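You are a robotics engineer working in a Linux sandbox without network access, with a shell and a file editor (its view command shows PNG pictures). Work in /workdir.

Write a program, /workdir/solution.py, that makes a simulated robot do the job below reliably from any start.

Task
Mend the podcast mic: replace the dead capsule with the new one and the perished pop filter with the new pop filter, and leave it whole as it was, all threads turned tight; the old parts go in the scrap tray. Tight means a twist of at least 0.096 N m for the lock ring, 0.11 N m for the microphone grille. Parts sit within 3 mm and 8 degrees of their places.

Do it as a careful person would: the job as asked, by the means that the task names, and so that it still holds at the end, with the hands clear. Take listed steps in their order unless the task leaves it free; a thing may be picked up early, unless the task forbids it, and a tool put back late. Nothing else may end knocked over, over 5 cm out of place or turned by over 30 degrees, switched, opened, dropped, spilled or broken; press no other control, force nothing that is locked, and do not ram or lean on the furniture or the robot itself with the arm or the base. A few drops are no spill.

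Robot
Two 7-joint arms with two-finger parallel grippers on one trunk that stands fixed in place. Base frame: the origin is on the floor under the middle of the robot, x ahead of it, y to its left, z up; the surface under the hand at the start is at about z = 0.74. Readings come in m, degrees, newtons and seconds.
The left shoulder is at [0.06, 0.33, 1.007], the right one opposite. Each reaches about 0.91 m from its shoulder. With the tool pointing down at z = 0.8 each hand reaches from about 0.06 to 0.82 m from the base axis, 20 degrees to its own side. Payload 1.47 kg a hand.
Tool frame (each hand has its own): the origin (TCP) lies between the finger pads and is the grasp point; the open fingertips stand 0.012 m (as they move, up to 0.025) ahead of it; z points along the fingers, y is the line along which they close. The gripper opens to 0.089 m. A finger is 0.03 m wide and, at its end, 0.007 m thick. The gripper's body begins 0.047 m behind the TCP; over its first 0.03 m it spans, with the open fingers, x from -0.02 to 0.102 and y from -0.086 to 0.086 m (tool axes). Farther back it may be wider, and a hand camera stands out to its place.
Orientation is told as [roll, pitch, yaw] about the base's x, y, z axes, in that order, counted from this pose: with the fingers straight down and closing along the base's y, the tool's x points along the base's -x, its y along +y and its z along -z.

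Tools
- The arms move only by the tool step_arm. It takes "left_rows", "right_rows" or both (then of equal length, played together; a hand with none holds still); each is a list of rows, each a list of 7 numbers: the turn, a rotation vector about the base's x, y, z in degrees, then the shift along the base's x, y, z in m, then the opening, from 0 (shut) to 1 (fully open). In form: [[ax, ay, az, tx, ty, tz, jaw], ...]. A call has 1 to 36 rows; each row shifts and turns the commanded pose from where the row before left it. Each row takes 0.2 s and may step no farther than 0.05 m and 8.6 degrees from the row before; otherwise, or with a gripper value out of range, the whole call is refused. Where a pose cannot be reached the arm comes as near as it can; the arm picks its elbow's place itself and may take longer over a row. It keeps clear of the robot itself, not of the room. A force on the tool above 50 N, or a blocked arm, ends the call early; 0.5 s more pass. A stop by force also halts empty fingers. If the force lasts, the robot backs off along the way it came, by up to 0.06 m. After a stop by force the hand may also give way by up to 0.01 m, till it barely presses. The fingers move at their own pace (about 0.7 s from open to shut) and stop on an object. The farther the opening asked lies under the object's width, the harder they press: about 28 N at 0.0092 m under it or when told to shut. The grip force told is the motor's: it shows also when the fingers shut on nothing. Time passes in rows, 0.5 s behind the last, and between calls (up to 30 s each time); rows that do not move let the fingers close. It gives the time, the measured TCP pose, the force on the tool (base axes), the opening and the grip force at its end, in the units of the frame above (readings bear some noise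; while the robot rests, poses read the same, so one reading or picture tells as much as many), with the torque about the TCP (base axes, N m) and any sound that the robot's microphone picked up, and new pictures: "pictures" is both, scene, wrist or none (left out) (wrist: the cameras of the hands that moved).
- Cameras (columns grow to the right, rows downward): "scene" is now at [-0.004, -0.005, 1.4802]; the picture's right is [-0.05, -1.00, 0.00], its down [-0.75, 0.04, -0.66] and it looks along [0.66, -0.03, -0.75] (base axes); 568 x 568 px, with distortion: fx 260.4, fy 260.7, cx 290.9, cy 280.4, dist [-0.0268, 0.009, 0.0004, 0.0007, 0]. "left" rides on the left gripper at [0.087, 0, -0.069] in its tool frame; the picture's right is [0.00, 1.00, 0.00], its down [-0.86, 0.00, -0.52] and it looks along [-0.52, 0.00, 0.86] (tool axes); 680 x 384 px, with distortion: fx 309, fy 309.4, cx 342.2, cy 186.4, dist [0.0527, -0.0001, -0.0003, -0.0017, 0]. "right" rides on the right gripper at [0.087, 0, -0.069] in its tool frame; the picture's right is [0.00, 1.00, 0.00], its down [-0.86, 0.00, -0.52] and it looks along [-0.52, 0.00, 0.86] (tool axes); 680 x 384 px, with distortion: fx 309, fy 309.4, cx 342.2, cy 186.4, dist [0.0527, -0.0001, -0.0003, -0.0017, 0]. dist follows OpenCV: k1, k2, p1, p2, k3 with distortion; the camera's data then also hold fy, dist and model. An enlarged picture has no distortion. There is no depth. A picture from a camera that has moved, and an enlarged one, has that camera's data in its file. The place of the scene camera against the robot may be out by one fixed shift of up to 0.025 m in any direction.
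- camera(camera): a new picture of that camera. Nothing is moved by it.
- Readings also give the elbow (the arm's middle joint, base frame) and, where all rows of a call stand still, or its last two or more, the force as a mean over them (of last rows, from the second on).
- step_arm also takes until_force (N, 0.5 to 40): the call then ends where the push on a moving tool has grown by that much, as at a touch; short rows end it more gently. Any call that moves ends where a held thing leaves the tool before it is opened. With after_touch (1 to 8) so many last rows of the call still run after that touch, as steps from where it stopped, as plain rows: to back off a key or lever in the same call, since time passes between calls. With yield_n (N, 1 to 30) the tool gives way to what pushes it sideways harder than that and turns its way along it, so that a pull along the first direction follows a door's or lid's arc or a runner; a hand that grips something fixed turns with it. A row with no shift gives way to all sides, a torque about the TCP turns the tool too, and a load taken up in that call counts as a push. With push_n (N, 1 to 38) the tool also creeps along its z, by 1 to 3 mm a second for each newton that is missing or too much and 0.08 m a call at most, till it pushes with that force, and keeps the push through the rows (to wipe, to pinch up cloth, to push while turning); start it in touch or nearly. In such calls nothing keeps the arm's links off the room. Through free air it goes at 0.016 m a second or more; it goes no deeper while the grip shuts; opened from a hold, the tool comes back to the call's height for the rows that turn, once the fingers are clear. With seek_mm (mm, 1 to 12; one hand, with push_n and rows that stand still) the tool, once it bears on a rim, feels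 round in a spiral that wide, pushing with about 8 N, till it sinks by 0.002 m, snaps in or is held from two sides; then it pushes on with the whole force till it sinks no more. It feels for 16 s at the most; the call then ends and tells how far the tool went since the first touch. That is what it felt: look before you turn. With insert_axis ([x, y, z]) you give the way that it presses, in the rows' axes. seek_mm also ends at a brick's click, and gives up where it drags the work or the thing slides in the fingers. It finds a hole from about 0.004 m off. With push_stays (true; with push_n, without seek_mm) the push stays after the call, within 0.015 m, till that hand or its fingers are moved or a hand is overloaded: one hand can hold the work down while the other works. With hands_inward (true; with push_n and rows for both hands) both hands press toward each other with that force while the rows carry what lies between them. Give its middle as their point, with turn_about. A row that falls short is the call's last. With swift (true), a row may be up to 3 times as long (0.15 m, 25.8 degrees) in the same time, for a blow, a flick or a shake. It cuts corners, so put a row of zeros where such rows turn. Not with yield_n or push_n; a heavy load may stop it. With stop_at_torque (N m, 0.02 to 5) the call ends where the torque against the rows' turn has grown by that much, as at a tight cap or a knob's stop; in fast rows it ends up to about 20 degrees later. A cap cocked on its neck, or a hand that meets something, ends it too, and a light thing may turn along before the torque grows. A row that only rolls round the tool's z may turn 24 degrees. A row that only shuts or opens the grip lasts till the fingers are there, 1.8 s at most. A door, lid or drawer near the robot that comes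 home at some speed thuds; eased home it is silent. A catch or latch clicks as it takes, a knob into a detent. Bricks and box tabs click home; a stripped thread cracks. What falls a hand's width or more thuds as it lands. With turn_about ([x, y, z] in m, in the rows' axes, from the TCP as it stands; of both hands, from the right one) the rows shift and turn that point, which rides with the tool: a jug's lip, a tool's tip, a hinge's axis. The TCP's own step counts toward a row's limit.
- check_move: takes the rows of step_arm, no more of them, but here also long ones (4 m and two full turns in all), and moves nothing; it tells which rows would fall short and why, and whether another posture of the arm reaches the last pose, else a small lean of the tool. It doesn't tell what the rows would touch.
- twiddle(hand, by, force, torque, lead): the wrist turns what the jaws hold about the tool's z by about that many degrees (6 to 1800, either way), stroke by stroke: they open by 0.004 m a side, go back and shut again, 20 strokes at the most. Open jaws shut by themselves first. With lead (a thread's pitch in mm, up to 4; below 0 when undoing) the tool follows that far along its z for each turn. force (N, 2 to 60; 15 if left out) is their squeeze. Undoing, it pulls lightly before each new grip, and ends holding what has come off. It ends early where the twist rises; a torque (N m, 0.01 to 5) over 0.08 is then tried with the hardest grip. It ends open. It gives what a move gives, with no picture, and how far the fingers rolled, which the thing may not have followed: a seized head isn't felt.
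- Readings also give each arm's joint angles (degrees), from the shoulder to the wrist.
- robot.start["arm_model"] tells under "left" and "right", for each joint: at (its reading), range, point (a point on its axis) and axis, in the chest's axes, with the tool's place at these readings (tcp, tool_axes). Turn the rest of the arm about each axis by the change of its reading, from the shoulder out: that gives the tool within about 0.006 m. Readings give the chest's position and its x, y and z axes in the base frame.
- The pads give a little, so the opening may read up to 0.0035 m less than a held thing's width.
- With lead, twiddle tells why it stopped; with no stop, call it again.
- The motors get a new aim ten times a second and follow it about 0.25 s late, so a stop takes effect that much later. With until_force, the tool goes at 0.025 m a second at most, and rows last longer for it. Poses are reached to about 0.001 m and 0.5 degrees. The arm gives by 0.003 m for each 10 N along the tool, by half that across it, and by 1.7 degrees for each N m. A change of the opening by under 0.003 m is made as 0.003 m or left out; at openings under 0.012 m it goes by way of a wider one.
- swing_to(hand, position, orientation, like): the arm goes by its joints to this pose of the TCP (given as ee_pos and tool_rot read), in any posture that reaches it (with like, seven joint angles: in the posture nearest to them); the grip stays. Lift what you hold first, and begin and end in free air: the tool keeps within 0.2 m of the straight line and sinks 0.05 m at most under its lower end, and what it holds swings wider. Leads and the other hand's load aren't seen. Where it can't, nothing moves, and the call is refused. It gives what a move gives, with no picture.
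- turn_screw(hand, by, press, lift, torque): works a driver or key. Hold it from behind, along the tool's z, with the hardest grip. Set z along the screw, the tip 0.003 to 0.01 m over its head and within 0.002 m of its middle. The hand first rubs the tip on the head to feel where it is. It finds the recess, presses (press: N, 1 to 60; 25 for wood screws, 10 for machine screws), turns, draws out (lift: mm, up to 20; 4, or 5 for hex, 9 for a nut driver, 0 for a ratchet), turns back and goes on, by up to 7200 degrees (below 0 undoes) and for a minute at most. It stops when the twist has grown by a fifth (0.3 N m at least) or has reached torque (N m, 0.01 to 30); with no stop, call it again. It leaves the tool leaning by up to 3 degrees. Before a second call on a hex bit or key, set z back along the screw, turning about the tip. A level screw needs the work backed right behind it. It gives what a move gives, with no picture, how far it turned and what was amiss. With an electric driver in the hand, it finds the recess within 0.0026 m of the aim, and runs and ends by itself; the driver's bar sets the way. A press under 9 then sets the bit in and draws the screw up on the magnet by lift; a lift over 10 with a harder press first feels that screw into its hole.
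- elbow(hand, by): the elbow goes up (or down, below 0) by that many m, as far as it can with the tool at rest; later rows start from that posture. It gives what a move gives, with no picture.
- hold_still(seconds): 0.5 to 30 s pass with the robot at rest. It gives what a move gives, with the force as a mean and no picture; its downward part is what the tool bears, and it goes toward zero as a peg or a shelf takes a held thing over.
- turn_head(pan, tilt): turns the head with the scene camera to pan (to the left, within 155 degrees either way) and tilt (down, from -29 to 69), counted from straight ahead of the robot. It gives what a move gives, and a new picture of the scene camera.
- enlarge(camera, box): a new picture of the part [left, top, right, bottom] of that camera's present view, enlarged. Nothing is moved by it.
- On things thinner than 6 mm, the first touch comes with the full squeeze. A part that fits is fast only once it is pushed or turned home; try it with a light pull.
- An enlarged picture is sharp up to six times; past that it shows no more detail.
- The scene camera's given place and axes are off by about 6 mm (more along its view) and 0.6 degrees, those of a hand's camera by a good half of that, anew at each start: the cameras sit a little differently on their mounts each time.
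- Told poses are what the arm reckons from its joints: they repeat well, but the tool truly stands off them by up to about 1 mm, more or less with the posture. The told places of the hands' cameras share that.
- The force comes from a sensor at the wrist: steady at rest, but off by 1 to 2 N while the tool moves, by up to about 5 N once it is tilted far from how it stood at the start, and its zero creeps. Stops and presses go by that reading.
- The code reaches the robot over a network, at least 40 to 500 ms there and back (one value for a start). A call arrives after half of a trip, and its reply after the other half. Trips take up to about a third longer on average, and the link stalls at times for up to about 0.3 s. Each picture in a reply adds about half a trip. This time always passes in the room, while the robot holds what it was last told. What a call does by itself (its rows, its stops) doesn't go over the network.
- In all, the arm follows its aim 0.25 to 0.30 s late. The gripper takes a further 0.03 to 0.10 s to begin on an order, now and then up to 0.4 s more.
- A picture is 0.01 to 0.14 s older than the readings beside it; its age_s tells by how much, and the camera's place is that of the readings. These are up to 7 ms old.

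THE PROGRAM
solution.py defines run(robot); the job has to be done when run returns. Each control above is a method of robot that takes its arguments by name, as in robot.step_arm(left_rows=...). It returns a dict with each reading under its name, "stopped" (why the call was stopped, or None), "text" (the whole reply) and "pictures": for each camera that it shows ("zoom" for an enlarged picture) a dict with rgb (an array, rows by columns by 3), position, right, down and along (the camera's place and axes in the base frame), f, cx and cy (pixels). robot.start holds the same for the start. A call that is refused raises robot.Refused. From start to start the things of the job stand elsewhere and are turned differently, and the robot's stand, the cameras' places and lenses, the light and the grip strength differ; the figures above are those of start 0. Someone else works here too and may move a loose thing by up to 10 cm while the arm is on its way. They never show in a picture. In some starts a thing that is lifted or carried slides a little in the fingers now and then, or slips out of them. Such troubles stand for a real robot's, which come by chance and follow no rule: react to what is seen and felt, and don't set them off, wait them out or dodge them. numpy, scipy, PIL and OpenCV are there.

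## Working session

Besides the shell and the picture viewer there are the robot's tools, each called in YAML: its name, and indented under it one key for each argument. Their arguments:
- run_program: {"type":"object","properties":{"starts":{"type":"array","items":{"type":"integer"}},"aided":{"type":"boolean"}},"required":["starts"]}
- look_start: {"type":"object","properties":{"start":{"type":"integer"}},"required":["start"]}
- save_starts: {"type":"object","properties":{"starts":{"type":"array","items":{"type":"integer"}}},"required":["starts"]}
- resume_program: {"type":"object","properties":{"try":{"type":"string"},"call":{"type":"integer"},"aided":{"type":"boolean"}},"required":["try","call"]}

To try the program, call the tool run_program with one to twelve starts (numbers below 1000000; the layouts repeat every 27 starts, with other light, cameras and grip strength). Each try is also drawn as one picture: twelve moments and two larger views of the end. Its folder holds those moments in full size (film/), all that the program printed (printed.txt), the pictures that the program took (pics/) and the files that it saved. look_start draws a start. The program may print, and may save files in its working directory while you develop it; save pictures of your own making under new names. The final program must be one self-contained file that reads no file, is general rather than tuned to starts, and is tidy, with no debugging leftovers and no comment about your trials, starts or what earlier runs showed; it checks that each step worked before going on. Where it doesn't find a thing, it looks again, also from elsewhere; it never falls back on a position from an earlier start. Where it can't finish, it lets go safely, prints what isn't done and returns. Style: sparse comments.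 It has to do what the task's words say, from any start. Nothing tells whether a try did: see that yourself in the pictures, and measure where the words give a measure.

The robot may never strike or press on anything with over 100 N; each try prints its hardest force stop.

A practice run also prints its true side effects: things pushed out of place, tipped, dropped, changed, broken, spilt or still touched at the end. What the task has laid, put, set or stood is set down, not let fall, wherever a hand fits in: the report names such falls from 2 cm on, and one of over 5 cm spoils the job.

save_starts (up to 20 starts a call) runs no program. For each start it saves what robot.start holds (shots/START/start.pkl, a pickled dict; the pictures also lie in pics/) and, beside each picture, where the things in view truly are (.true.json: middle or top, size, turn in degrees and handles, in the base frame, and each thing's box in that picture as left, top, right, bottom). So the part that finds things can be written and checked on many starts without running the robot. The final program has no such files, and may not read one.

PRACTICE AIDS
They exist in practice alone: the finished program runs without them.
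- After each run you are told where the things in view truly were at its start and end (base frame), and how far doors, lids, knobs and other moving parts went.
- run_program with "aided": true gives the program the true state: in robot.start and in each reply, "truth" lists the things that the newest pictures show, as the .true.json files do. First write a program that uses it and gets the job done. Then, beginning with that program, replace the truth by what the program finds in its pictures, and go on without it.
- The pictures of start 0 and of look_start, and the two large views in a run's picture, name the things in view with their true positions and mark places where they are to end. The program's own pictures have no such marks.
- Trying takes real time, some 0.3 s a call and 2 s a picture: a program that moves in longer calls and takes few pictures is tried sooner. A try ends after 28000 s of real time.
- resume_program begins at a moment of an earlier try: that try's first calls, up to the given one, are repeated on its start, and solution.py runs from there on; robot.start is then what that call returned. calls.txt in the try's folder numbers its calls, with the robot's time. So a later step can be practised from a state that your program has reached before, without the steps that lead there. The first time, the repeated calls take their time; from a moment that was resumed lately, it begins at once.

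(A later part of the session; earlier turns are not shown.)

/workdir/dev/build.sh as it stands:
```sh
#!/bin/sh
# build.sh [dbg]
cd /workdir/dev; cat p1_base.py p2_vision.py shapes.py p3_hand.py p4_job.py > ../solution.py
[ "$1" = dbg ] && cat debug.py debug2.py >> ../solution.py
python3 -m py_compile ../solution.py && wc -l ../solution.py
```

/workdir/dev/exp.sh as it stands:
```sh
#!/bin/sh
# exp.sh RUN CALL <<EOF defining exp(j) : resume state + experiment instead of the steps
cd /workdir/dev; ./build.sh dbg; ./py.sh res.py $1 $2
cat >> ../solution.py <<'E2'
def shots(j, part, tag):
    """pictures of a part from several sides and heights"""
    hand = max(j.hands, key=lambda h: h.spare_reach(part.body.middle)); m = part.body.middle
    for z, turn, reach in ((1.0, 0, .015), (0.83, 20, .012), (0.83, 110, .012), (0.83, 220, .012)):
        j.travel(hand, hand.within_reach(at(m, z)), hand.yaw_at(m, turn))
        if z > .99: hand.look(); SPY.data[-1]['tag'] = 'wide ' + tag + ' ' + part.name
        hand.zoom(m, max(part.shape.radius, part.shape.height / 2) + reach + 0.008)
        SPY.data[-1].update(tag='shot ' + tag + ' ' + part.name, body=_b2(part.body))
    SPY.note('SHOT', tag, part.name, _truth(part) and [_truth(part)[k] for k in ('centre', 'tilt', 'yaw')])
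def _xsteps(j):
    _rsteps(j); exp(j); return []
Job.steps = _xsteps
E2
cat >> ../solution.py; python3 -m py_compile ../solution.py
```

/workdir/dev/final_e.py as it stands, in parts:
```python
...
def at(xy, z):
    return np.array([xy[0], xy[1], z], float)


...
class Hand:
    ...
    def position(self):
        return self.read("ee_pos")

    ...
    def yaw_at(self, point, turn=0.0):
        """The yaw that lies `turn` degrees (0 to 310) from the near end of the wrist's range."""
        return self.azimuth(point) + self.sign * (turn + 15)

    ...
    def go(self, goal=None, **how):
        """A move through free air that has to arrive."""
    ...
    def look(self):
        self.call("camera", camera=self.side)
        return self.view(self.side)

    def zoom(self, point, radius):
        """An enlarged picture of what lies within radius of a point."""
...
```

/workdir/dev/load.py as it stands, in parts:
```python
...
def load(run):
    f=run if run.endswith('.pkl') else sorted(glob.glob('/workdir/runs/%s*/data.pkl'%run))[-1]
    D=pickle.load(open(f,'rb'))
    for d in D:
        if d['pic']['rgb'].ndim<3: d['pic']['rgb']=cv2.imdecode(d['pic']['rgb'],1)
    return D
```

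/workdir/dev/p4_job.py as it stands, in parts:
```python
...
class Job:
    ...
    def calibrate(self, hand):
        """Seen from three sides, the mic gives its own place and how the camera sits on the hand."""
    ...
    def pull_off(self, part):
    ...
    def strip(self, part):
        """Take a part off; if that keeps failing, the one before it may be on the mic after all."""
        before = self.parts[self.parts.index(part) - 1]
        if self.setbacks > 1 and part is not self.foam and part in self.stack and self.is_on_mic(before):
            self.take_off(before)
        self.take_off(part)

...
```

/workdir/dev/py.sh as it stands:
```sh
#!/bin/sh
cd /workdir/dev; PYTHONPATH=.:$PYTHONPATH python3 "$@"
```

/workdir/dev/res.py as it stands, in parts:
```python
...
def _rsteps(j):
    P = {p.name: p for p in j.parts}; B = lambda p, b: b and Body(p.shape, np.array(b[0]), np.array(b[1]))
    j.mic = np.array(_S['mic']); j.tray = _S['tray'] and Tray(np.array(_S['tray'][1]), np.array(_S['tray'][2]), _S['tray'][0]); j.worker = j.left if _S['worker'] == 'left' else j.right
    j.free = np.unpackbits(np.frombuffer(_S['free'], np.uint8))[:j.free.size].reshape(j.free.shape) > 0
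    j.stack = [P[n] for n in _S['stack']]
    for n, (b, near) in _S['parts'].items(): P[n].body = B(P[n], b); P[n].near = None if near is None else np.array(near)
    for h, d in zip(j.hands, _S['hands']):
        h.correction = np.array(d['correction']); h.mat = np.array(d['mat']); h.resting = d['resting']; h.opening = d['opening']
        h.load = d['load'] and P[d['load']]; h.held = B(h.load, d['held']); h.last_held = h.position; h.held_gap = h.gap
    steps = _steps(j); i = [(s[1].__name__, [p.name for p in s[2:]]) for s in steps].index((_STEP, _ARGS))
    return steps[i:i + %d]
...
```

```bash
cd /workdir/dev; sed -i 's/\.index((_STEP, _ARGS))/.index((_STEP.replace("take_off", "strip"), _ARGS))/' res.py; ./build.sh && awk 'length>120' ../solution.py; cat p1_base.py shapes.py | sed -n 1,200p; ls /workdir/runs | tail -12
```

```text
1608 ../solution.py
"""Mend the podcast mic: strip it, scrap the old capsule and pop filter, rebuild it with the new ones."""
from dataclasses import dataclass
from itertools import product

import cv2
import numpy as np
from scipy import ndimage
from scipy.optimize import least_squares
from scipy.spatial import ConvexHull
from scipy.spatial.transform import Rotation

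TABLE = 0.74
BOARD = TABLE + 0.006
STAND_TOP = TABLE + 0.0112
TRAY_FLOOR, TRAY_RIM = TABLE + 0.004, TABLE + 0.025
FULL_OPENING = 0.089
SHOULDER = {"left": np.array([0.06, 0.33, 1.007]), "right": np.array([0.06, -0.33, 1.007])}
UP = np.array([0.0, 0.0, 1.0])
LEVEL = np.eye(3)[:2]
GRID_STEP = 0.003
GRID = np.stack(np.meshgrid(np.arange(0.27, 0.90, GRID_STEP), np.arange(-0.63, 0.63, GRID_STEP), indexing="ij"), -1)
BLACK = 12
TRAY_SIZE = np.array([0.15, 0.12])
TRAY_COLOUR = (1.1, 0.1, -0.65)
AHEAD, BACK = 25.0, -60.0  # the farthest the hand can lean close over the table


class Trouble(Exception):
    """A step that cannot be done."""


def norm(v):
    return float(np.linalg.norm(v))


def at(xy, z):
    return np.array([xy[0], xy[1], z], float)


def heading(degrees):
    return np.array([np.cos(np.radians(degrees)), np.sin(np.radians(degrees)), 0.0])


def bearing(direction):
    return float(np.degrees(np.arctan2(direction[1], direction[0])))


def wrapped(degrees):
    return (degrees + 180.0) % 360.0 - 180.0


def tool_axes(yaw, lean=0.0, roll=0.0):
    """Fingers down, the camera behind them as seen along yaw; lean points them ahead."""
    return Rotation.from_euler("xyz", [roll, -lean, yaw], degrees=True).as_matrix() @ np.diag([-1.0, 1.0, -1.0])


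def fingertip(gap):
    """How far the fingertips stand ahead of the TCP."""
    return np.sqrt(0.055**2 - (gap / 2 - 0.009) ** 2) - 0.030


def finger_points(gap, side):
    """Points round one finger, in the tool's axes."""
    tip = fingertip(gap)
    return np.array([(x, side * (gap / 2 + thickness), z)
                     for z in np.linspace(tip, -0.047, 6) for x in (-0.016, 0, 0.016)
                     for thickness in (0, 0.008 + 0.45 * (tip - z))])


def gripper_points(gap):
    """Points round the fingers, the gripper's body and the wrist, in the tool's axes."""
    body = [(x, y, z) for x in np.linspace(-0.02, 0.102, 6) for y in np.linspace(-0.086, 0.086, 9)
            for z in (-0.047, -0.077) if x < 0.03 or abs(y) < 0.05]
    rings = [(0.05, -0.07), (0.05, -0.1), (0.05, -0.14), (0.05, -0.18), (0.06, -0.25), (0.12, -0.25)]
    wrist = [at(radius * heading(angle), z) for angle in range(0, 360, 20) for radius, z in rings]
    return np.vstack([finger_points(gap, -1), finger_points(gap, 1), body, wrist])


STAND = Shape((0, 0), (65.5, 0), (65.8, 9.9), (0, 14))
POST = Shape((0, 0), (14.5, 0), (14.5, 58), (0, 58))
NECK = Shape((0, 0), (14.5, 0), (23.6, 28), (0, 28))
HEAD = Shape((11, -9), (23.6, 0), (19.4, 0), (19.3, 6.8), (18.3, 8), (14, 8), (13.9, 23.6), (13, 24.3), (11, 24.1))
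FOAM = Shape((0, 48), (23.5, 44), (23.5, 0), (27.4, 0), (28.8, 3.8), (28.9, 39.3), (26.4, 48.6), (21.6, 53), (12, 56),
             (0, 57))
GRILLE = Shape((0, 60), (19.8, 58), (19.8, 0), (23.2, 0), (23.2, 12), (22.8, 12.1), (22.8, 56), (21.3, 62), (17.5, 65),
               (8, 66.7), (0, 67), blur=0.001)
FILTER = Shape((0, 13), (14.1, 13), (14.1, 0), (17.9, 0), (18, 16.9), (16.8, 18), (0, 18))
LOCK = Shape((14.6, 0), (17.3, 0), (17.5, 20.4), (16.6, 21.2), (11.1, 21.1), (11.2, 17.9), (14.6, 17.9))
DAMPER = Shape((10.9, 0), (13.7, 0), (13.8, 8.4), (13.1, 9), (10.9, 9))
CAP = Shape((0, 7.5), (10.7, 7.5), (10.7, 0), (13.4, 0), (13.5, 9.5), (12.3, 10.6), (0, 10.6))
CAPSULE = Shape((0, 0), (9.2, 0), (10.4, 1.2), (10.4, 14.2), (13.7, 14.2), (13.8, 16.3), (10.5, 16.6), (10.5, 36.3),
                (8.8, 37.7), (8.3, 37.7), (8.3, 37.6), (0, 37.6), lying=99)
FRAME = (STAND, TABLE), (POST, TABLE), (NECK, 0.798), (HEAD, 0.826)  # with the heights of their undersides


@dataclass(eq=False)
class Part:
    name: str
    shape: Shape
    colour: tuple      # log of red by green, of blue by green and of brightness, less the mat's
    seat: float        # height of its underside on the mic
    hold: float        # how far above its underside the TCP grips it
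    width: float       # where it is gripped
    squeeze: float     # the opening asked for
    pitch: float = 0.0
    body: Body = None  # where it was last seen, when off the mic
    near: tuple = None  # where to look first, when it has gone missing
    upset: bool = False  # whether it may have fallen over

    @property
    def soft(self):
        return self.shape in (FOAM, FILTER)

    @property
    def wide(self):
        return 2 * self.shape.radius + 0.016

    def surplus(self, body, yaw):
        """By how much it is wider between the fingers than when they hold it by its sides."""
        endwise = abs(body.axis @ heading(yaw + 90)) > 0.7
        return (self.shape.height - self.width - 0.002 * self.soft) * endwise

    def grip(self, body, yaw, lean, aside=0.0):
        """Where the TCP goes to grip it as it rests; a tipped part so that the fingers allow tipping it on."""
        surplus = self.surplus(body, yaw)
        lowest = body.bottom + 0.001 - (finger_points(self.width + surplus, 1) @ tool_axes(yaw, lean)[2]).min()
        touch, z, behind = body.middle, lowest, 0.014
        if body.posture == "upright":
            z, behind = body.foot[2] + self.hold, 0.02
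        elif body.posture == "lying":
            touch = body.middle if surplus else body.foot + (self.hold - 0.012) * body.axis
            z, behind = body.middle[2] + 0.008, 0.028
        return at(touch + (aside - behind * np.sin(np.radians(lean))) * heading(yaw), max(lowest, z))


def parts():
    return (Part("foam windshield", FOAM, (0.33, -1.1, -0.25), 0.846, 0.028, 0.0554, 0.0554),
            Part("grille", GRILLE, (0.08, 0.05, -0.2), 0.826, 0.047, 0.045, 0.039, pitch=0.001),
            Part("perished pop filter", FILTER, (0.3, -0.28, -0.5), 0.865, 0.029, 0.035, 0.0346),
            Part("resonator cap", CAP, (0.09, 0.03, 0.35), 0.8663, 0.0262, 0.0265, 0.021),
            Part("lock ring", LOCK, (0.08, 0.04, -0.35), 0.844, 0.0265, 0.034, 0.028, pitch=0.00125),
            Part("damping ring", DAMPER, (-0.5, -0.39, -0.6), 0.8526, 0.0265, 0.0273, 0.022),
            Part("dead capsule", CAPSULE, (0.13, 0.03, -0.85), 0.836, 0.044, 0.0208, 0.014),
            Part("new capsule", CAPSULE, (0.47, -1.0, -0.7), 0.836, 0.044, 0.0208, 0.014),
            Part("new pop filter", FILTER, (-0.36, 0.45, -0.5), 0.865, 0.029, 0.035, 0.0346))
080_start301
080_start412
081_start505
081_start634
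081_start777
081_start838
082_start1005
082_start1090
082_start1202
082_start921
083_start1005
084_start1005
```

```bash
cd /workdir/dev; ./exp.sh 077_start39 113 <<'EOF'
def exp(j):
    h = j.worker = j.left; h.resting = False; j.right.resting = True; j.mic = h.position[:2].copy(); j.lock.upset = True
    for hh in j.hands: hh.correction = np.zeros(5) if hh is h else hh.correction
    j.stack = [j.old_capsule, j.damper, j.lock]
    for p in j.parts: p.body = None
    h.load = None
    print('pos', h.position, h.gap)
    try:
        h.go(at(j.mic, 0.93))
        j.calibrate(h)
        j.setbacks = 0
        j.pull_off(j.lock)
        print('got it', h.load and h.load.name, h.gap, h.position)
        h.look()
    except Trouble as t:
        print('Trouble', t)
EOF
sed -n 140,152p ../runs/082_start1005/calls.txt | cut -c1-200
```

```text
1726 ../solution.py
('take_off', ['lock ring'])
140 273.4 s step_arm
141 276.9 s step_arm
142 278.4 s step_arm
143 278.8 s enlarge
144 282.4 s step_arm
145 284.4 s step_arm
146 285.7 s step_arm
147 287.2 s step_arm
148 288.7 s step_arm
149 289.0 s enlarge
150 292.6 s step_arm
151 293.9 s step_arm
152 295.0 s step_arm
```

resume_program:
  try: "082_start1005"
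  call: 149
  aided: true

```text
start 1005: the program ran to its end; ended at 308 s after 11 calls; force stops 0; side effects: none; picture: runs/085_start1005/film.png
truly, at the start (base frame, m): podcast mic middle [0.637, 0.098, 0.795], turned -100.0 degrees; new capsule middle [0.755, -0.024, 0.759], turned 152.0 degrees; new pop filter middle [0.77, -0.167, 0.755], turned -121.0 degrees; foam windshield middle [0.637, 0.098, 0.875], turned -100.0 degrees; microphone grille middle [0.637, 0.098, 0.86], turned -100.0 degrees; scrap top [0.666, 0.359, 0.744], turned -107.0 degrees; scrap tray middle [0.666, 0.359, 0.752], turned -107.0 degrees
truly, at the end (base frame, m): podcast mic middle [0.637, 0.098, 0.795], turned -100.0 degrees; new capsule middle [0.755, -0.024, 0.759], turned 152.0 degrees; damping ring middle [0.636, 0.098, 0.857], turned -101.0 degrees; resonator cap middle [0.613, -0.041, 0.745], turned -108.0 degrees; new pop filter middle [0.77, -0.167, 0.755], turned -121.0 degrees; foam windshield middle [0.706, 0.22, 0.768], turned -19.0 degrees; lock ring middle [0.637, 0.098, 0.858], turned 43.0 degrees; microphone grille middle [0.604, 0.232, 0.773], turned 120.0 degrees; dead capsule middle [0.636, 0.098, 0.855], turned -100.0 degrees; perished pop filter middle [0.66, 0.334, 0.753], turned -46.0 degrees; scrap top [0.666, 0.359, 0.744], turned -107.0 degrees; scrap tray middle [0.666, 0.359, 0.752], turned -107.0 degrees
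pos [0.6367 0.0968 0.9252] 0.0504
Trouble the mic is not where it was seen
The mic is mended.
t 308 calls 12 cpu 1
```

```bash
cd /workdir/dev; ./exp.sh 077_start39 113 <<'EOF'
def exp(j):
    h = j.worker = j.left; h.resting = False; j.right.resting = True; j.mic = h.position[:2].copy(); j.lock.upset = True
    h.correction = np.zeros(5)
    j.stack = [j.old_capsule, j.damper, j.lock]
    for p in j.parts: p.body = None
    h.load = None
    j.go_over_mic = lambda: h.go(at(j.mic, 0.925), yaw=h.yaw_at(j.mic))
    print('pos', h.position, h.gap)
    try:
        j.setbacks = 0
        j.pull_off(j.lock)
        print('got it', h.load and h.load.name, h.gap, h.position)
        h.look()
    except Trouble as t:
        print('Trouble', t)
EOF
```

```text
1726 ../solution.py
('take_off', ['lock ring'])
```

resume_program:
  try: "082_start1005"
  call: 149
  aided: true

```text
start 1005: the program ran to its end; ended at 340 s after 26 calls; force stops 0; side effects: none; picture: runs/086_start1005/film.png
truly, at the start (base frame, m): podcast mic middle [0.637, 0.098, 0.795], turned -100.0 degrees; new capsule middle [0.755, -0.024, 0.759], turned 152.0 degrees; new pop filter middle [0.77, -0.167, 0.755], turned -121.0 degrees; foam windshield middle [0.637, 0.098, 0.875], turned -100.0 degrees; microphone grille middle [0.637, 0.098, 0.86], turned -100.0 degrees; scrap top [0.666, 0.359, 0.744], turned -107.0 degrees; scrap tray middle [0.666, 0.359, 0.752], turned -107.0 degrees
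truly, at the end (base frame, m): podcast mic middle [0.637, 0.098, 0.795], turned -99.0 degrees; new capsule middle [0.755, -0.024, 0.759], turned 152.0 degrees; damping ring middle [0.637, 0.097, 0.857], turned -101.0 degrees; resonator cap middle [0.613, -0.041, 0.745], turned -108.0 degrees; new pop filter middle [0.77, -0.167, 0.755], turned -121.0 degrees; foam windshield middle [0.706, 0.22, 0.768], turned -19.0 degrees; lock ring middle [0.637, 0.098, 0.858], turned -75.0 degrees; microphone grille middle [0.604, 0.232, 0.773], turned 120.0 degrees; dead capsule middle [0.636, 0.097, 0.855], turned -101.0 degrees; perished pop filter middle [0.66, 0.334, 0.753], turned -46.0 degrees; scrap top [0.666, 0.359, 0.744], turned -107.0 degrees; scrap tray middle [0.666, 0.359, 0.752], turned -107.0 degrees
pos [0.6367 0.0968 0.9252] 0.0504
got it lock ring 0.0343 [0.6371 0.0966 0.9167]
The mic is mended.
t 340 calls 27 cpu 0
```

```bash
cd /workdir/dev; ls ../runs/086_start1005/pics | tail; tail -32 ../runs/086_start1005/calls.txt; cat pp.py
```

```text
184_zoom.json
184_zoom.png
185_left.json
185_left.png
186_right.json
186_right.png
206_zoom.json
206_zoom.png
207_left.json
207_left.png
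144 282.4 s step_arm
145 284.4 s step_arm
146 285.7 s step_arm
147 287.2 s step_arm
148 288.7 s step_arm
149 289.0 s enlarge
150 289.6 s camera
151 290.1 s camera
152 291.5 s step_arm
153 294.8 s step_arm
154 296.1 s step_arm
155 297.6 s step_arm
156 299.4 s step_arm
157 301.1 s step_arm
158 303.0 s step_arm
159 307.0 s step_arm
160 308.4 s step_arm
161 309.7 s step_arm
162 313.2 s step_arm
163 315.0 s step_arm
164 316.9 s step_arm
165 320.4 s step_arm
166 321.9 s step_arm
167 323.8 s step_arm
168 325.1 s step_arm
169 325.4 s enlarge
170 326.1 s camera
171 329.6 s step_arm
172 330.9 s step_arm
173 332.4 s step_arm
174 336.5 s step_arm
175 340.2 s step_arm
import sys,glob
from PIL import Image,ImageDraw
run=sorted(glob.glob('/workdir/runs/%s*'%sys.argv[1]))[-1]
want=[]
for a in sys.argv[2].split(','):
    lo,*hi=a.split('-'); want+=range(int(lo),int((hi or [lo])[0])+1)
cols=int(sys.argv[3]) if len(sys.argv)>3 else 3; w=int(sys.argv[4]) if len(sys.argv)>4 else 480
fs=[f for f in sorted(glob.glob(run+'/pics/*.png'),key=lambda f:int(f.split('/')[-1].split('_')[0])) if int(f.split('/')[-1].split('_')[0]) in want]
ims=[Image.open(f).convert('RGB').point(lambda v:min(255,int(v*1.4))) for f in fs]
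ims=[i.resize((w,int(i.height*w/i.width))) for i in ims]
h=max(i.height for i in ims)
W=Image.new('RGB',(w*min(cols,len(ims)),h*((len(ims)+cols-1)//cols)))
for k,(i,f) in enumerate(zip(ims,fs)):
    ImageDraw.Draw(i).text((4,4),f.split('/')[-1],fill=(255,255,0))
    W.paste(i,(w*(k%cols),h*(k//cols)))
W.save('/workdir/pics/a.png'); print(len(fs),W.size)
```

View /workdir/runs/086_start1005/pics/207_left.png

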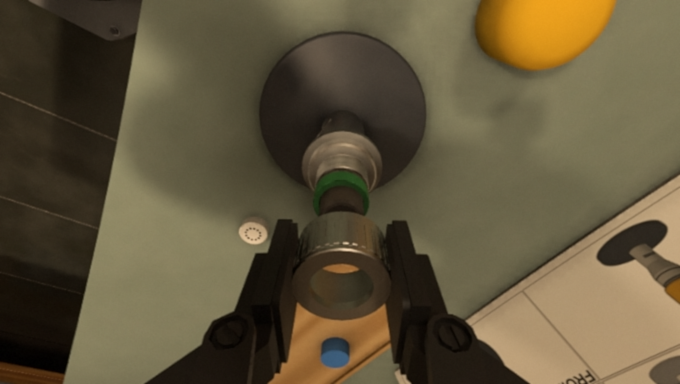

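```bash
cd /workdir/dev; ./exp.sh 077_start39 113 <<'EOF'
def exp(j):
    h = j.worker; h.resting = False
    j.stack = [j.old_capsule, j.damper]
    j.lock.upset = True; j.lock.body = None; j.lock.near = j.mic.copy()
    h.load = None
    print('pos', h.side, h.position, h.gap, j.mic)
    try:
        j.setbacks = 1
        j.strip(j.lock)
        print('done', j.lock.body and j.lock.body.middle, [p.name for p in j.stack])
        h.look()
    except Trouble as t:
        print('Trouble', t)
EOF
sed -n 132,142p ../runs/076_start39/calls.txt
```

```text
1726 ../solution.py
('take_off', ['lock ring'])
132 227.9 s step_arm
133 231.4 s step_arm
134 232.7 s step_arm
135 234.4 s step_arm
136 235.7 s step_arm
137 236.8 s step_arm
138 237.9 s step_arm
139 239.0 s step_arm
140 239.2 s enlarge
141 239.5 s enlarge
142 241.6 s step_arm
```

resume_program:
  try: "076_start39"
  call: 139
  aided: true

```text
start 39: the program ran to its end; ended at 288 s after 32 calls; force stops 0; side effects: none; picture: runs/087_start39/film.png
truly, at the start (base frame, m): podcast mic middle [0.48, -0.022, 0.795], turned -39.0 degrees; new capsule middle [0.582, -0.273, 0.765], turned -163.0 degrees; new pop filter middle [0.612, -0.206, 0.755], turned -3.0 degrees; foam windshield middle [0.48, -0.022, 0.875], turned -39.0 degrees; microphone grille middle [0.48, -0.022, 0.86], turned -39.0 degrees; scrap top [0.557, 0.282, 0.744], turned -71.0 degrees; scrap tray middle [0.557, 0.282, 0.752], turned -71.0 degrees; spares board middle [0.577, -0.301, 0.745], turned -85.0 degrees
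truly, at the end (base frame, m): podcast mic middle [0.48, -0.022, 0.795], turned -39.0 degrees; new capsule middle [0.582, -0.273, 0.765], turned -163.0 degrees; resonator cap middle [0.476, 0.163, 0.745], turned -55.0 degrees; new pop filter middle [0.612, -0.206, 0.755], turned -3.0 degrees; foam windshield middle [0.549, 0.105, 0.768], turned -43.0 degrees; lock ring middle [0.423, 0.108, 0.75], turned 17.0 degrees; microphone grille middle [0.615, 0.022, 0.773], turned 83.0 degrees; dead capsule middle [0.481, -0.022, 0.855], turned -41.0 degrees; perished pop filter middle [0.612, -0.071, 0.749], turned -41.0 degrees; scrap top [0.557, 0.282, 0.744], turned -71.0 degrees; scrap tray middle [0.557, 0.282, 0.752], turned -71.0 degrees; spares board middle [0.577, -0.301, 0.745], turned -85.0 degrees; red tour t-shirt middle [0.55, 0.701, 0.781], its own corners (two of the hem, then the upper outer ends) [[0.414, 0.745, 0.742], [0.55, 0.719, 0.741], [0.464, 0.624, 0.743], [0.48, 0.779, 0.741]], the middle of its top edge [0.689, 0.692, 0.749], 13% lying open
pos right [ 0.4803 -0.0223  0.9252] 0.0396 [ 0.48061747 -0.02248205]
done [0.42347067 0.10712309 0.7506    ] ['dead capsule', 'damping ring']
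The mic is mended.
t 288 calls 33 cpu 2
```

```bash
cd /workdir/dev; ./build.sh; cp ../solution.py final_f.py; for r in 081_start505 081_start634 082_start921; do echo $r; cat ../runs/$r/printed.txt; done; cat jv.py; ls ../runs/081_start634 | head
```

```text
1608 ../solution.py
081_start505
Trouble: the fingers are not round the damping ring
Trouble: the lock ring is not tight
The mic is mended.
081_start634
Trouble: the fingers are not round the resonator cap
The mic is mended.
082_start921
Trouble: the fingers are not round the resonator cap
The mic is mended.
exec(open('/workdir/dev/off.py').read())
def jv(run,name,gap=0.044):
    d=json.load(open(f'/workdir/runs/{run}/pics/{name}.json')); d['rgb']=np.array(Image.open(f'/workdir/runs/{run}/pics/{name}.png').convert('RGB'))
    A=np.column_stack([d[k] for k in('right','down','along')]); T=A@CAMERA_AXES
    return View(d,np.array(d['position'])-T@CAMERA,T,gap,(CAMERA,CAMERA_AXES.T),np.zeros(5))
calls.txt
film
film.png
pics
printed.txt
solution.py
```

```bash
cd /workdir/dev; python3 - <<'E'
import json,glob,os
for run in ('081_start634','082_start921','081_start505'):
    fs=sorted(glob.glob(f'/workdir/runs/{run}/pics/*zoom.json'),key=lambda f:int(os.path.basename(f).split('_')[0]))
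    rows=[]
    for f in fs:
        d=json.load(open(f)); rows.append((int(os.path.basename(f).split('_')[0]),[round(v,3) for v in d['position']]))
    print(run,[(n,p[2]) for n,p in rows if p[2]<0.86])
E
head -c 900 ../runs/081_start634/pics/$(ls ../runs/081_start634/pics | grep zoom.json | head -1)
```

```text
081_start634 [(236, 0.837), (255, 0.836), (297, 0.836), (313, 0.836), (334, 0.852), (343, 0.845), (361, 0.857), (409, 0.838), (433, 0.854), (453, 0.839)]
082_start921 [(248, 0.854), (267, 0.837), (286, 0.836), (336, 0.836), (353, 0.836), (373, 0.846), (395, 0.839), (415, 0.857), (458, 0.838)]
081_start505 [(260, 0.837), (280, 0.837), (353, 0.837), (405, 0.837), (423, 0.853), (432, 0.846), (451, 0.857), (494, 0.838), (512, 0.854), (533, 0.839)]
{"position": [0.3125, -0.381, 1.1001], "right": [-0.0047, 1.0, 0.0004], "down": [0.8559, 0.0037, 0.517], "along": [0.517, 0.0029, -0.8559], "f": 1878.7, "cx": -95.8, "cy": -478.3, "age_s": 0.028}
```

```bash
cd /workdir/dev; ./py.sh pp.py 081_start634 230-260 3 480; cp ../pics/a.png ../pics/b.png; ./py.sh pp.py 082_start921 260-290 3 480
```

```text
9 (1440, 813)
10 (1440, 1084)
```

View /workdir/pics/b.png

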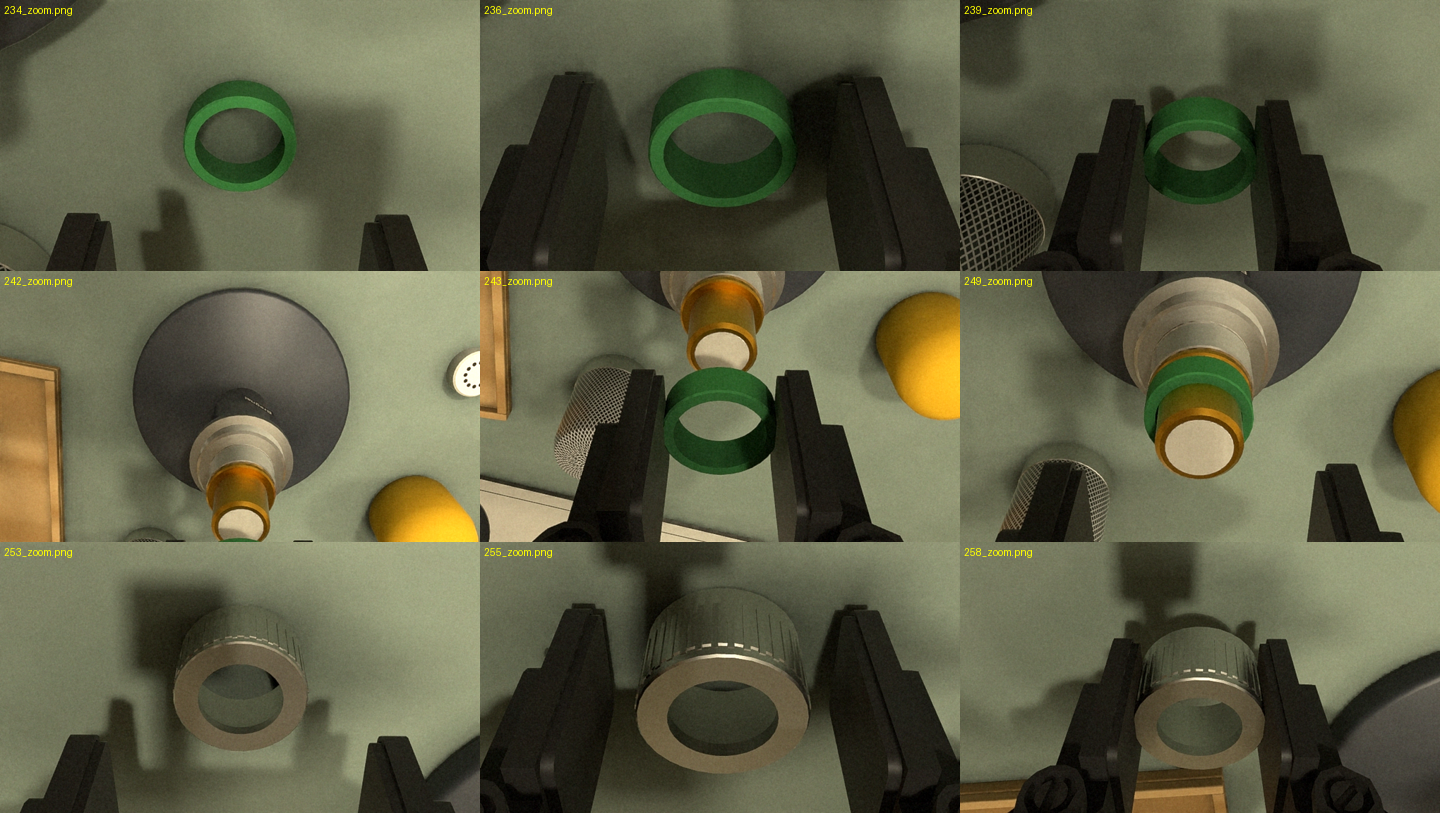

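```bash
cd /workdir/dev; ./py.sh pp.py 081_start634 290-318 3 480; cp ../pics/a.png ../pics/b.png; ./py.sh pp.py 082_start921 330-356 3 480; cp ../pics/a.png ../pics/c.png; ./py.sh pp.py 081_start505 255-285 3 480
```

```text
8 (1440, 813)
8 (1440, 813)
9 (1440, 813)
```

View /workdir/pics/b.png

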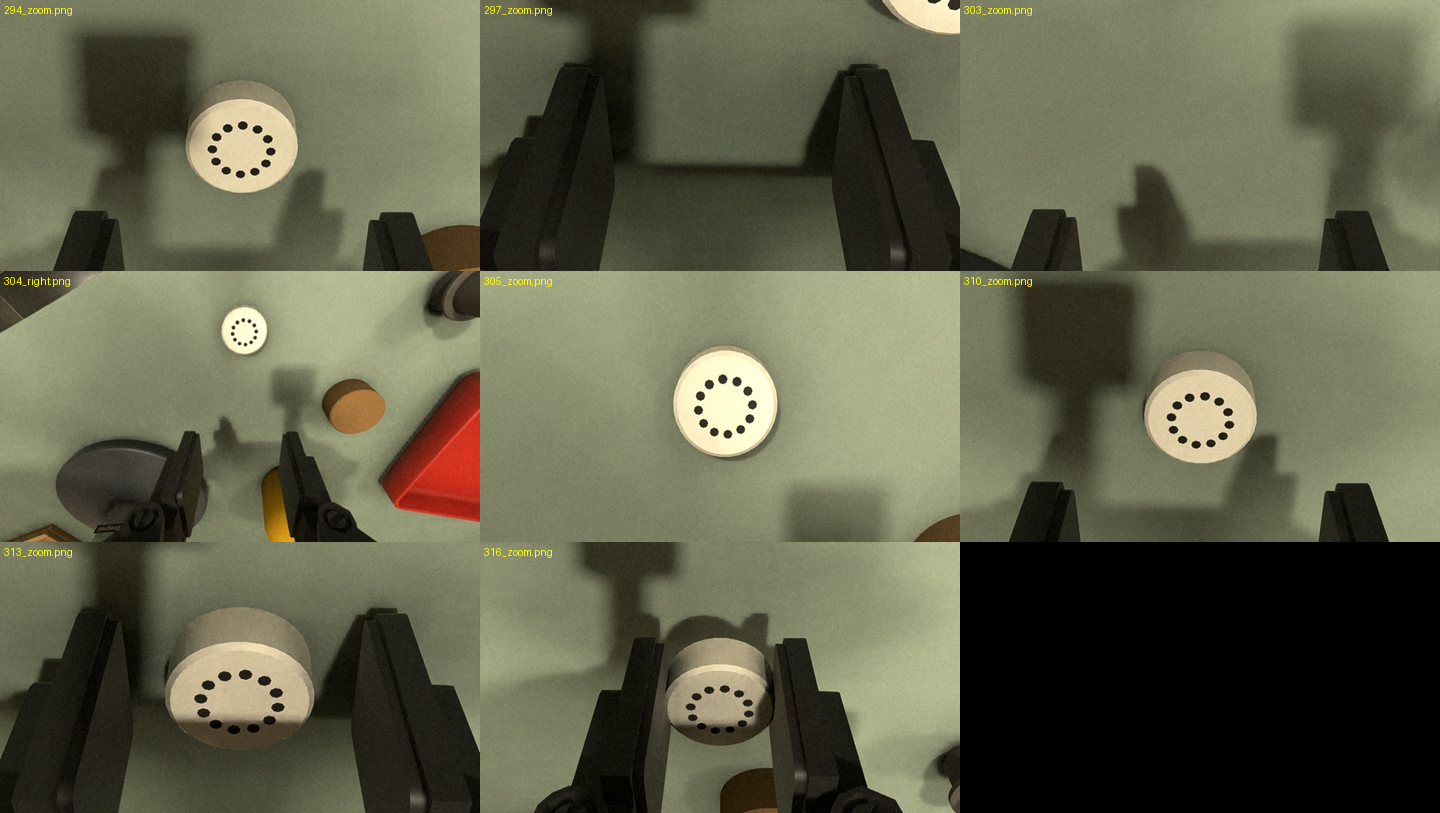

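View /workdir/pics/c.png

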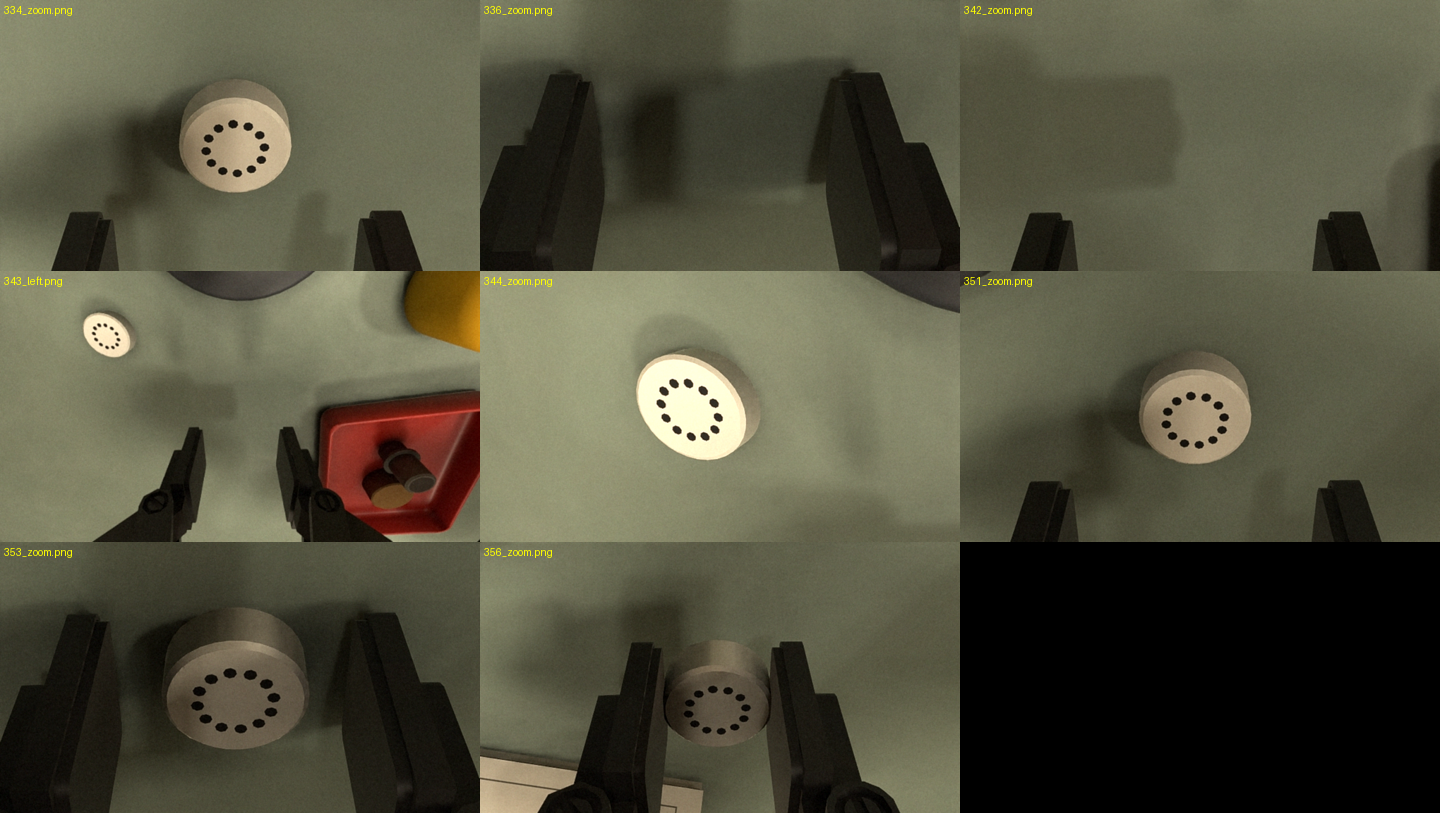

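```bash
cd /workdir; cmp solution.py dev/final_f.py && echo same; grep -n "truth\|SPY\|pickle\|open(" solution.py
```

```text
same
```

run_program:
  starts: [1300,1412,1523,1636]

```text
start 1300: the program ran to its end; ended at 2147 s after 799 calls; force stops 0; side effects: none; picture: runs/088_start1300/film.png
truly, at the start (base frame, m): podcast mic middle [0.617, 0.027, 0.795], turned -50.0 degrees; new capsule middle [0.57, -0.252, 0.765], turned -18.0 degrees; new pop filter middle [0.658, -0.184, 0.755], turned 150.0 degrees; foam windshield middle [0.617, 0.027, 0.875], turned -50.0 degrees; microphone grille middle [0.617, 0.027, 0.86], turned -50.0 degrees; scrap top [0.613, 0.298, 0.744], turned -123.0 degrees; spares board middle [0.597, -0.279, 0.745], turned -91.0 degrees; scrap tray middle [0.613, 0.298, 0.752], turned -123.0 degrees
truly, at the end (base frame, m): podcast mic middle [0.617, 0.027, 0.795], turned -50.0 degrees; new capsule middle [0.618, 0.027, 0.855], turned 18.0 degrees; new pop filter middle [0.658, -0.184, 0.755], turned 150.0 degrees; foam windshield middle [0.703, 0.17, 0.768], turned -18.0 degrees; lock ring middle [0.617, 0.027, 0.854], turned -73.0 degrees; microphone grille middle [0.775, 0.085, 0.763], turned -14.0 degrees; dead capsule middle [0.614, 0.291, 0.763], turned 9.0 degrees; perished pop filter middle [0.636, 0.332, 0.753], turned 54.0 degrees; scrap top [0.622, 0.314, 0.744], turned -116.0 degrees; spares board middle [0.597, -0.279, 0.745], turned -91.0 degrees; scrap tray middle [0.622, 0.314, 0.752], turned -116.0 degrees
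Trouble: the grille slipped out of the fingers
Trouble: the perished pop filter slipped out of the fingers
Trouble: the perished pop filter slipped out of the fingers
Trouble: the perished pop filter slipped out of the fingers
Trouble: the fingers did not get hold of the resonator cap
Trouble: the fingers did not get hold of the resonator cap
Trouble: the resonator cap is not in view
Trouble: the right hand did not get to [0.784 0.005 0.824]
Trouble: the resonator cap is not in view
Trouble: the resonator cap is not in view
Trouble: the resonator cap is not in view
Trouble: the resonator cap is not in view
Trouble: the resonator cap is not in view
Trouble: the resonator cap is not in view
Trouble: the fingers are not round the resonator cap
Not done: fit the resonator cap; fit the new pop filter; fit the grille; fit the foam windshield; scrap the dead capsule; scrap the perished pop filter

start 1412: the program ran to its end; ended at 659 s after 410 calls; force stops 0; side effects: none; picture: runs/088_start1412/film.png
truly, at the start (base frame, m): podcast mic middle [0.652, -0.097, 0.795], turned -49.0 degrees; new capsule middle [0.708, -0.337, 0.765], turned -143.0 degrees; new pop filter middle [0.643, -0.436, 0.755], turned 148.0 degrees; foam windshield middle [0.652, -0.097, 0.875], turned -49.0 degrees; microphone grille middle [0.652, -0.097, 0.86], turned -49.0 degrees; scrap top [0.697, 0.13, 0.744], turned -67.0 degrees; scrap tray middle [0.697, 0.13, 0.752], turned -67.0 degrees
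truly, at the end (base frame, m): podcast mic middle [0.652, -0.097, 0.795], turned -49.0 degrees; foam windshield middle [0.652, -0.097, 0.875], turned -48.0 degrees; microphone grille middle [0.652, -0.097, 0.86], turned 89.0 degrees; dead capsule middle [0.704, 0.102, 0.763], turned -31.0 degrees; perished pop filter middle [0.687, 0.153, 0.753], turned 53.0 degrees; scrap top [0.697, 0.13, 0.744], turned -67.0 degrees; spares board middle [0.679, -0.398, 0.745], turned -83.0 degrees; red tour t-shirt middle [0.7, 0.601, 0.781], its own corners (two of the hem, then the upper outer ends) [[0.564, 0.645, 0.742], [0.7, 0.619, 0.741], [0.614, 0.524, 0.743], [0.63, 0.679, 0.741]], the middle of its top edge [0.839, 0.592, 0.749], 13% lying open
The mic is mended.

start 1523: the program ran to its end; ended at 785 s after 390 calls; force stops 0; side effects: none; picture: runs/088_start1523/film.png
truly, at the start (base frame, m): podcast mic middle [0.591, 0.016, 0.795], turned -119.0 degrees; new capsule middle [0.608, -0.216, 0.765], turned 121.0 degrees; new pop filter middle [0.549, -0.224, 0.755], turned 132.0 degrees; foam windshield middle [0.591, 0.016, 0.875], turned -119.0 degrees; microphone grille middle [0.591, 0.016, 0.86], turned -119.0 degrees; scrap top [0.642, 0.258, 0.744], turned -115.0 degrees; scrap tray middle [0.642, 0.258, 0.752], turned -115.0 degrees
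truly, at the end (base frame, m): podcast mic middle [0.591, 0.016, 0.795], turned -119.0 degrees; foam windshield middle [0.591, 0.016, 0.875], turned -116.0 degrees; microphone grille middle [0.591, 0.016, 0.86], turned 12.0 degrees; dead capsule middle [0.648, 0.279, 0.763], turned 116.0 degrees; perished pop filter middle [0.633, 0.231, 0.753], turned -55.0 degrees; scrap top [0.642, 0.258, 0.744], turned -115.0 degrees; spares board middle [0.617, -0.292, 0.745], turned -71.0 degrees; scrap tray middle [0.642, 0.258, 0.752], turned -115.0 degrees
The mic is mended.

start 1636: the program ran to its end; ended at 709 s after 403 calls; force stops 0; side effects: none; picture: runs/088_start1636/film.png
truly, at the start (base frame, m): podcast mic middle [0.525, -0.063, 0.795], turned -129.0 degrees; new capsule middle [0.527, -0.282, 0.765], turned 34.0 degrees; new pop filter middle [0.481, -0.398, 0.755], turned 147.0 degrees; foam windshield middle [0.525, -0.063, 0.875], turned -129.0 degrees; microphone grille middle [0.525, -0.063, 0.86], turned -129.0 degrees; scrap top [0.542, 0.228, 0.744], turned -73.0 degrees; scrap tray middle [0.542, 0.228, 0.752], turned -73.0 degrees; spares board middle [0.531, -0.386, 0.745], turned -77.0 degrees
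truly, at the end (base frame, m): podcast mic middle [0.525, -0.064, 0.795], turned -129.0 degrees; foam windshield middle [0.525, -0.064, 0.875], turned -130.0 degrees; microphone grille middle [0.525, -0.064, 0.86], turned 9.0 degrees; dead capsule middle [0.538, 0.249, 0.763], turned -94.0 degrees; perished pop filter middle [0.55, 0.204, 0.753], turned -28.0 degrees; scrap top [0.543, 0.228, 0.744], turned -73.0 degrees; spares board middle [0.531, -0.386, 0.745], turned -77.0 degrees; scrap tray middle [0.543, 0.228, 0.752], turned -73.0 degrees; red tour t-shirt middle [0.55, 0.651, 0.781], its own corners (two of the hem, then the upper outer ends) [[0.414, 0.695, 0.742], [0.55, 0.669, 0.741], [0.464, 0.574, 0.743], [0.48, 0.729, 0.741]], the middle of its top edge [0.689, 0.642, 0.749], 13% lying open
The mic is mended.
```

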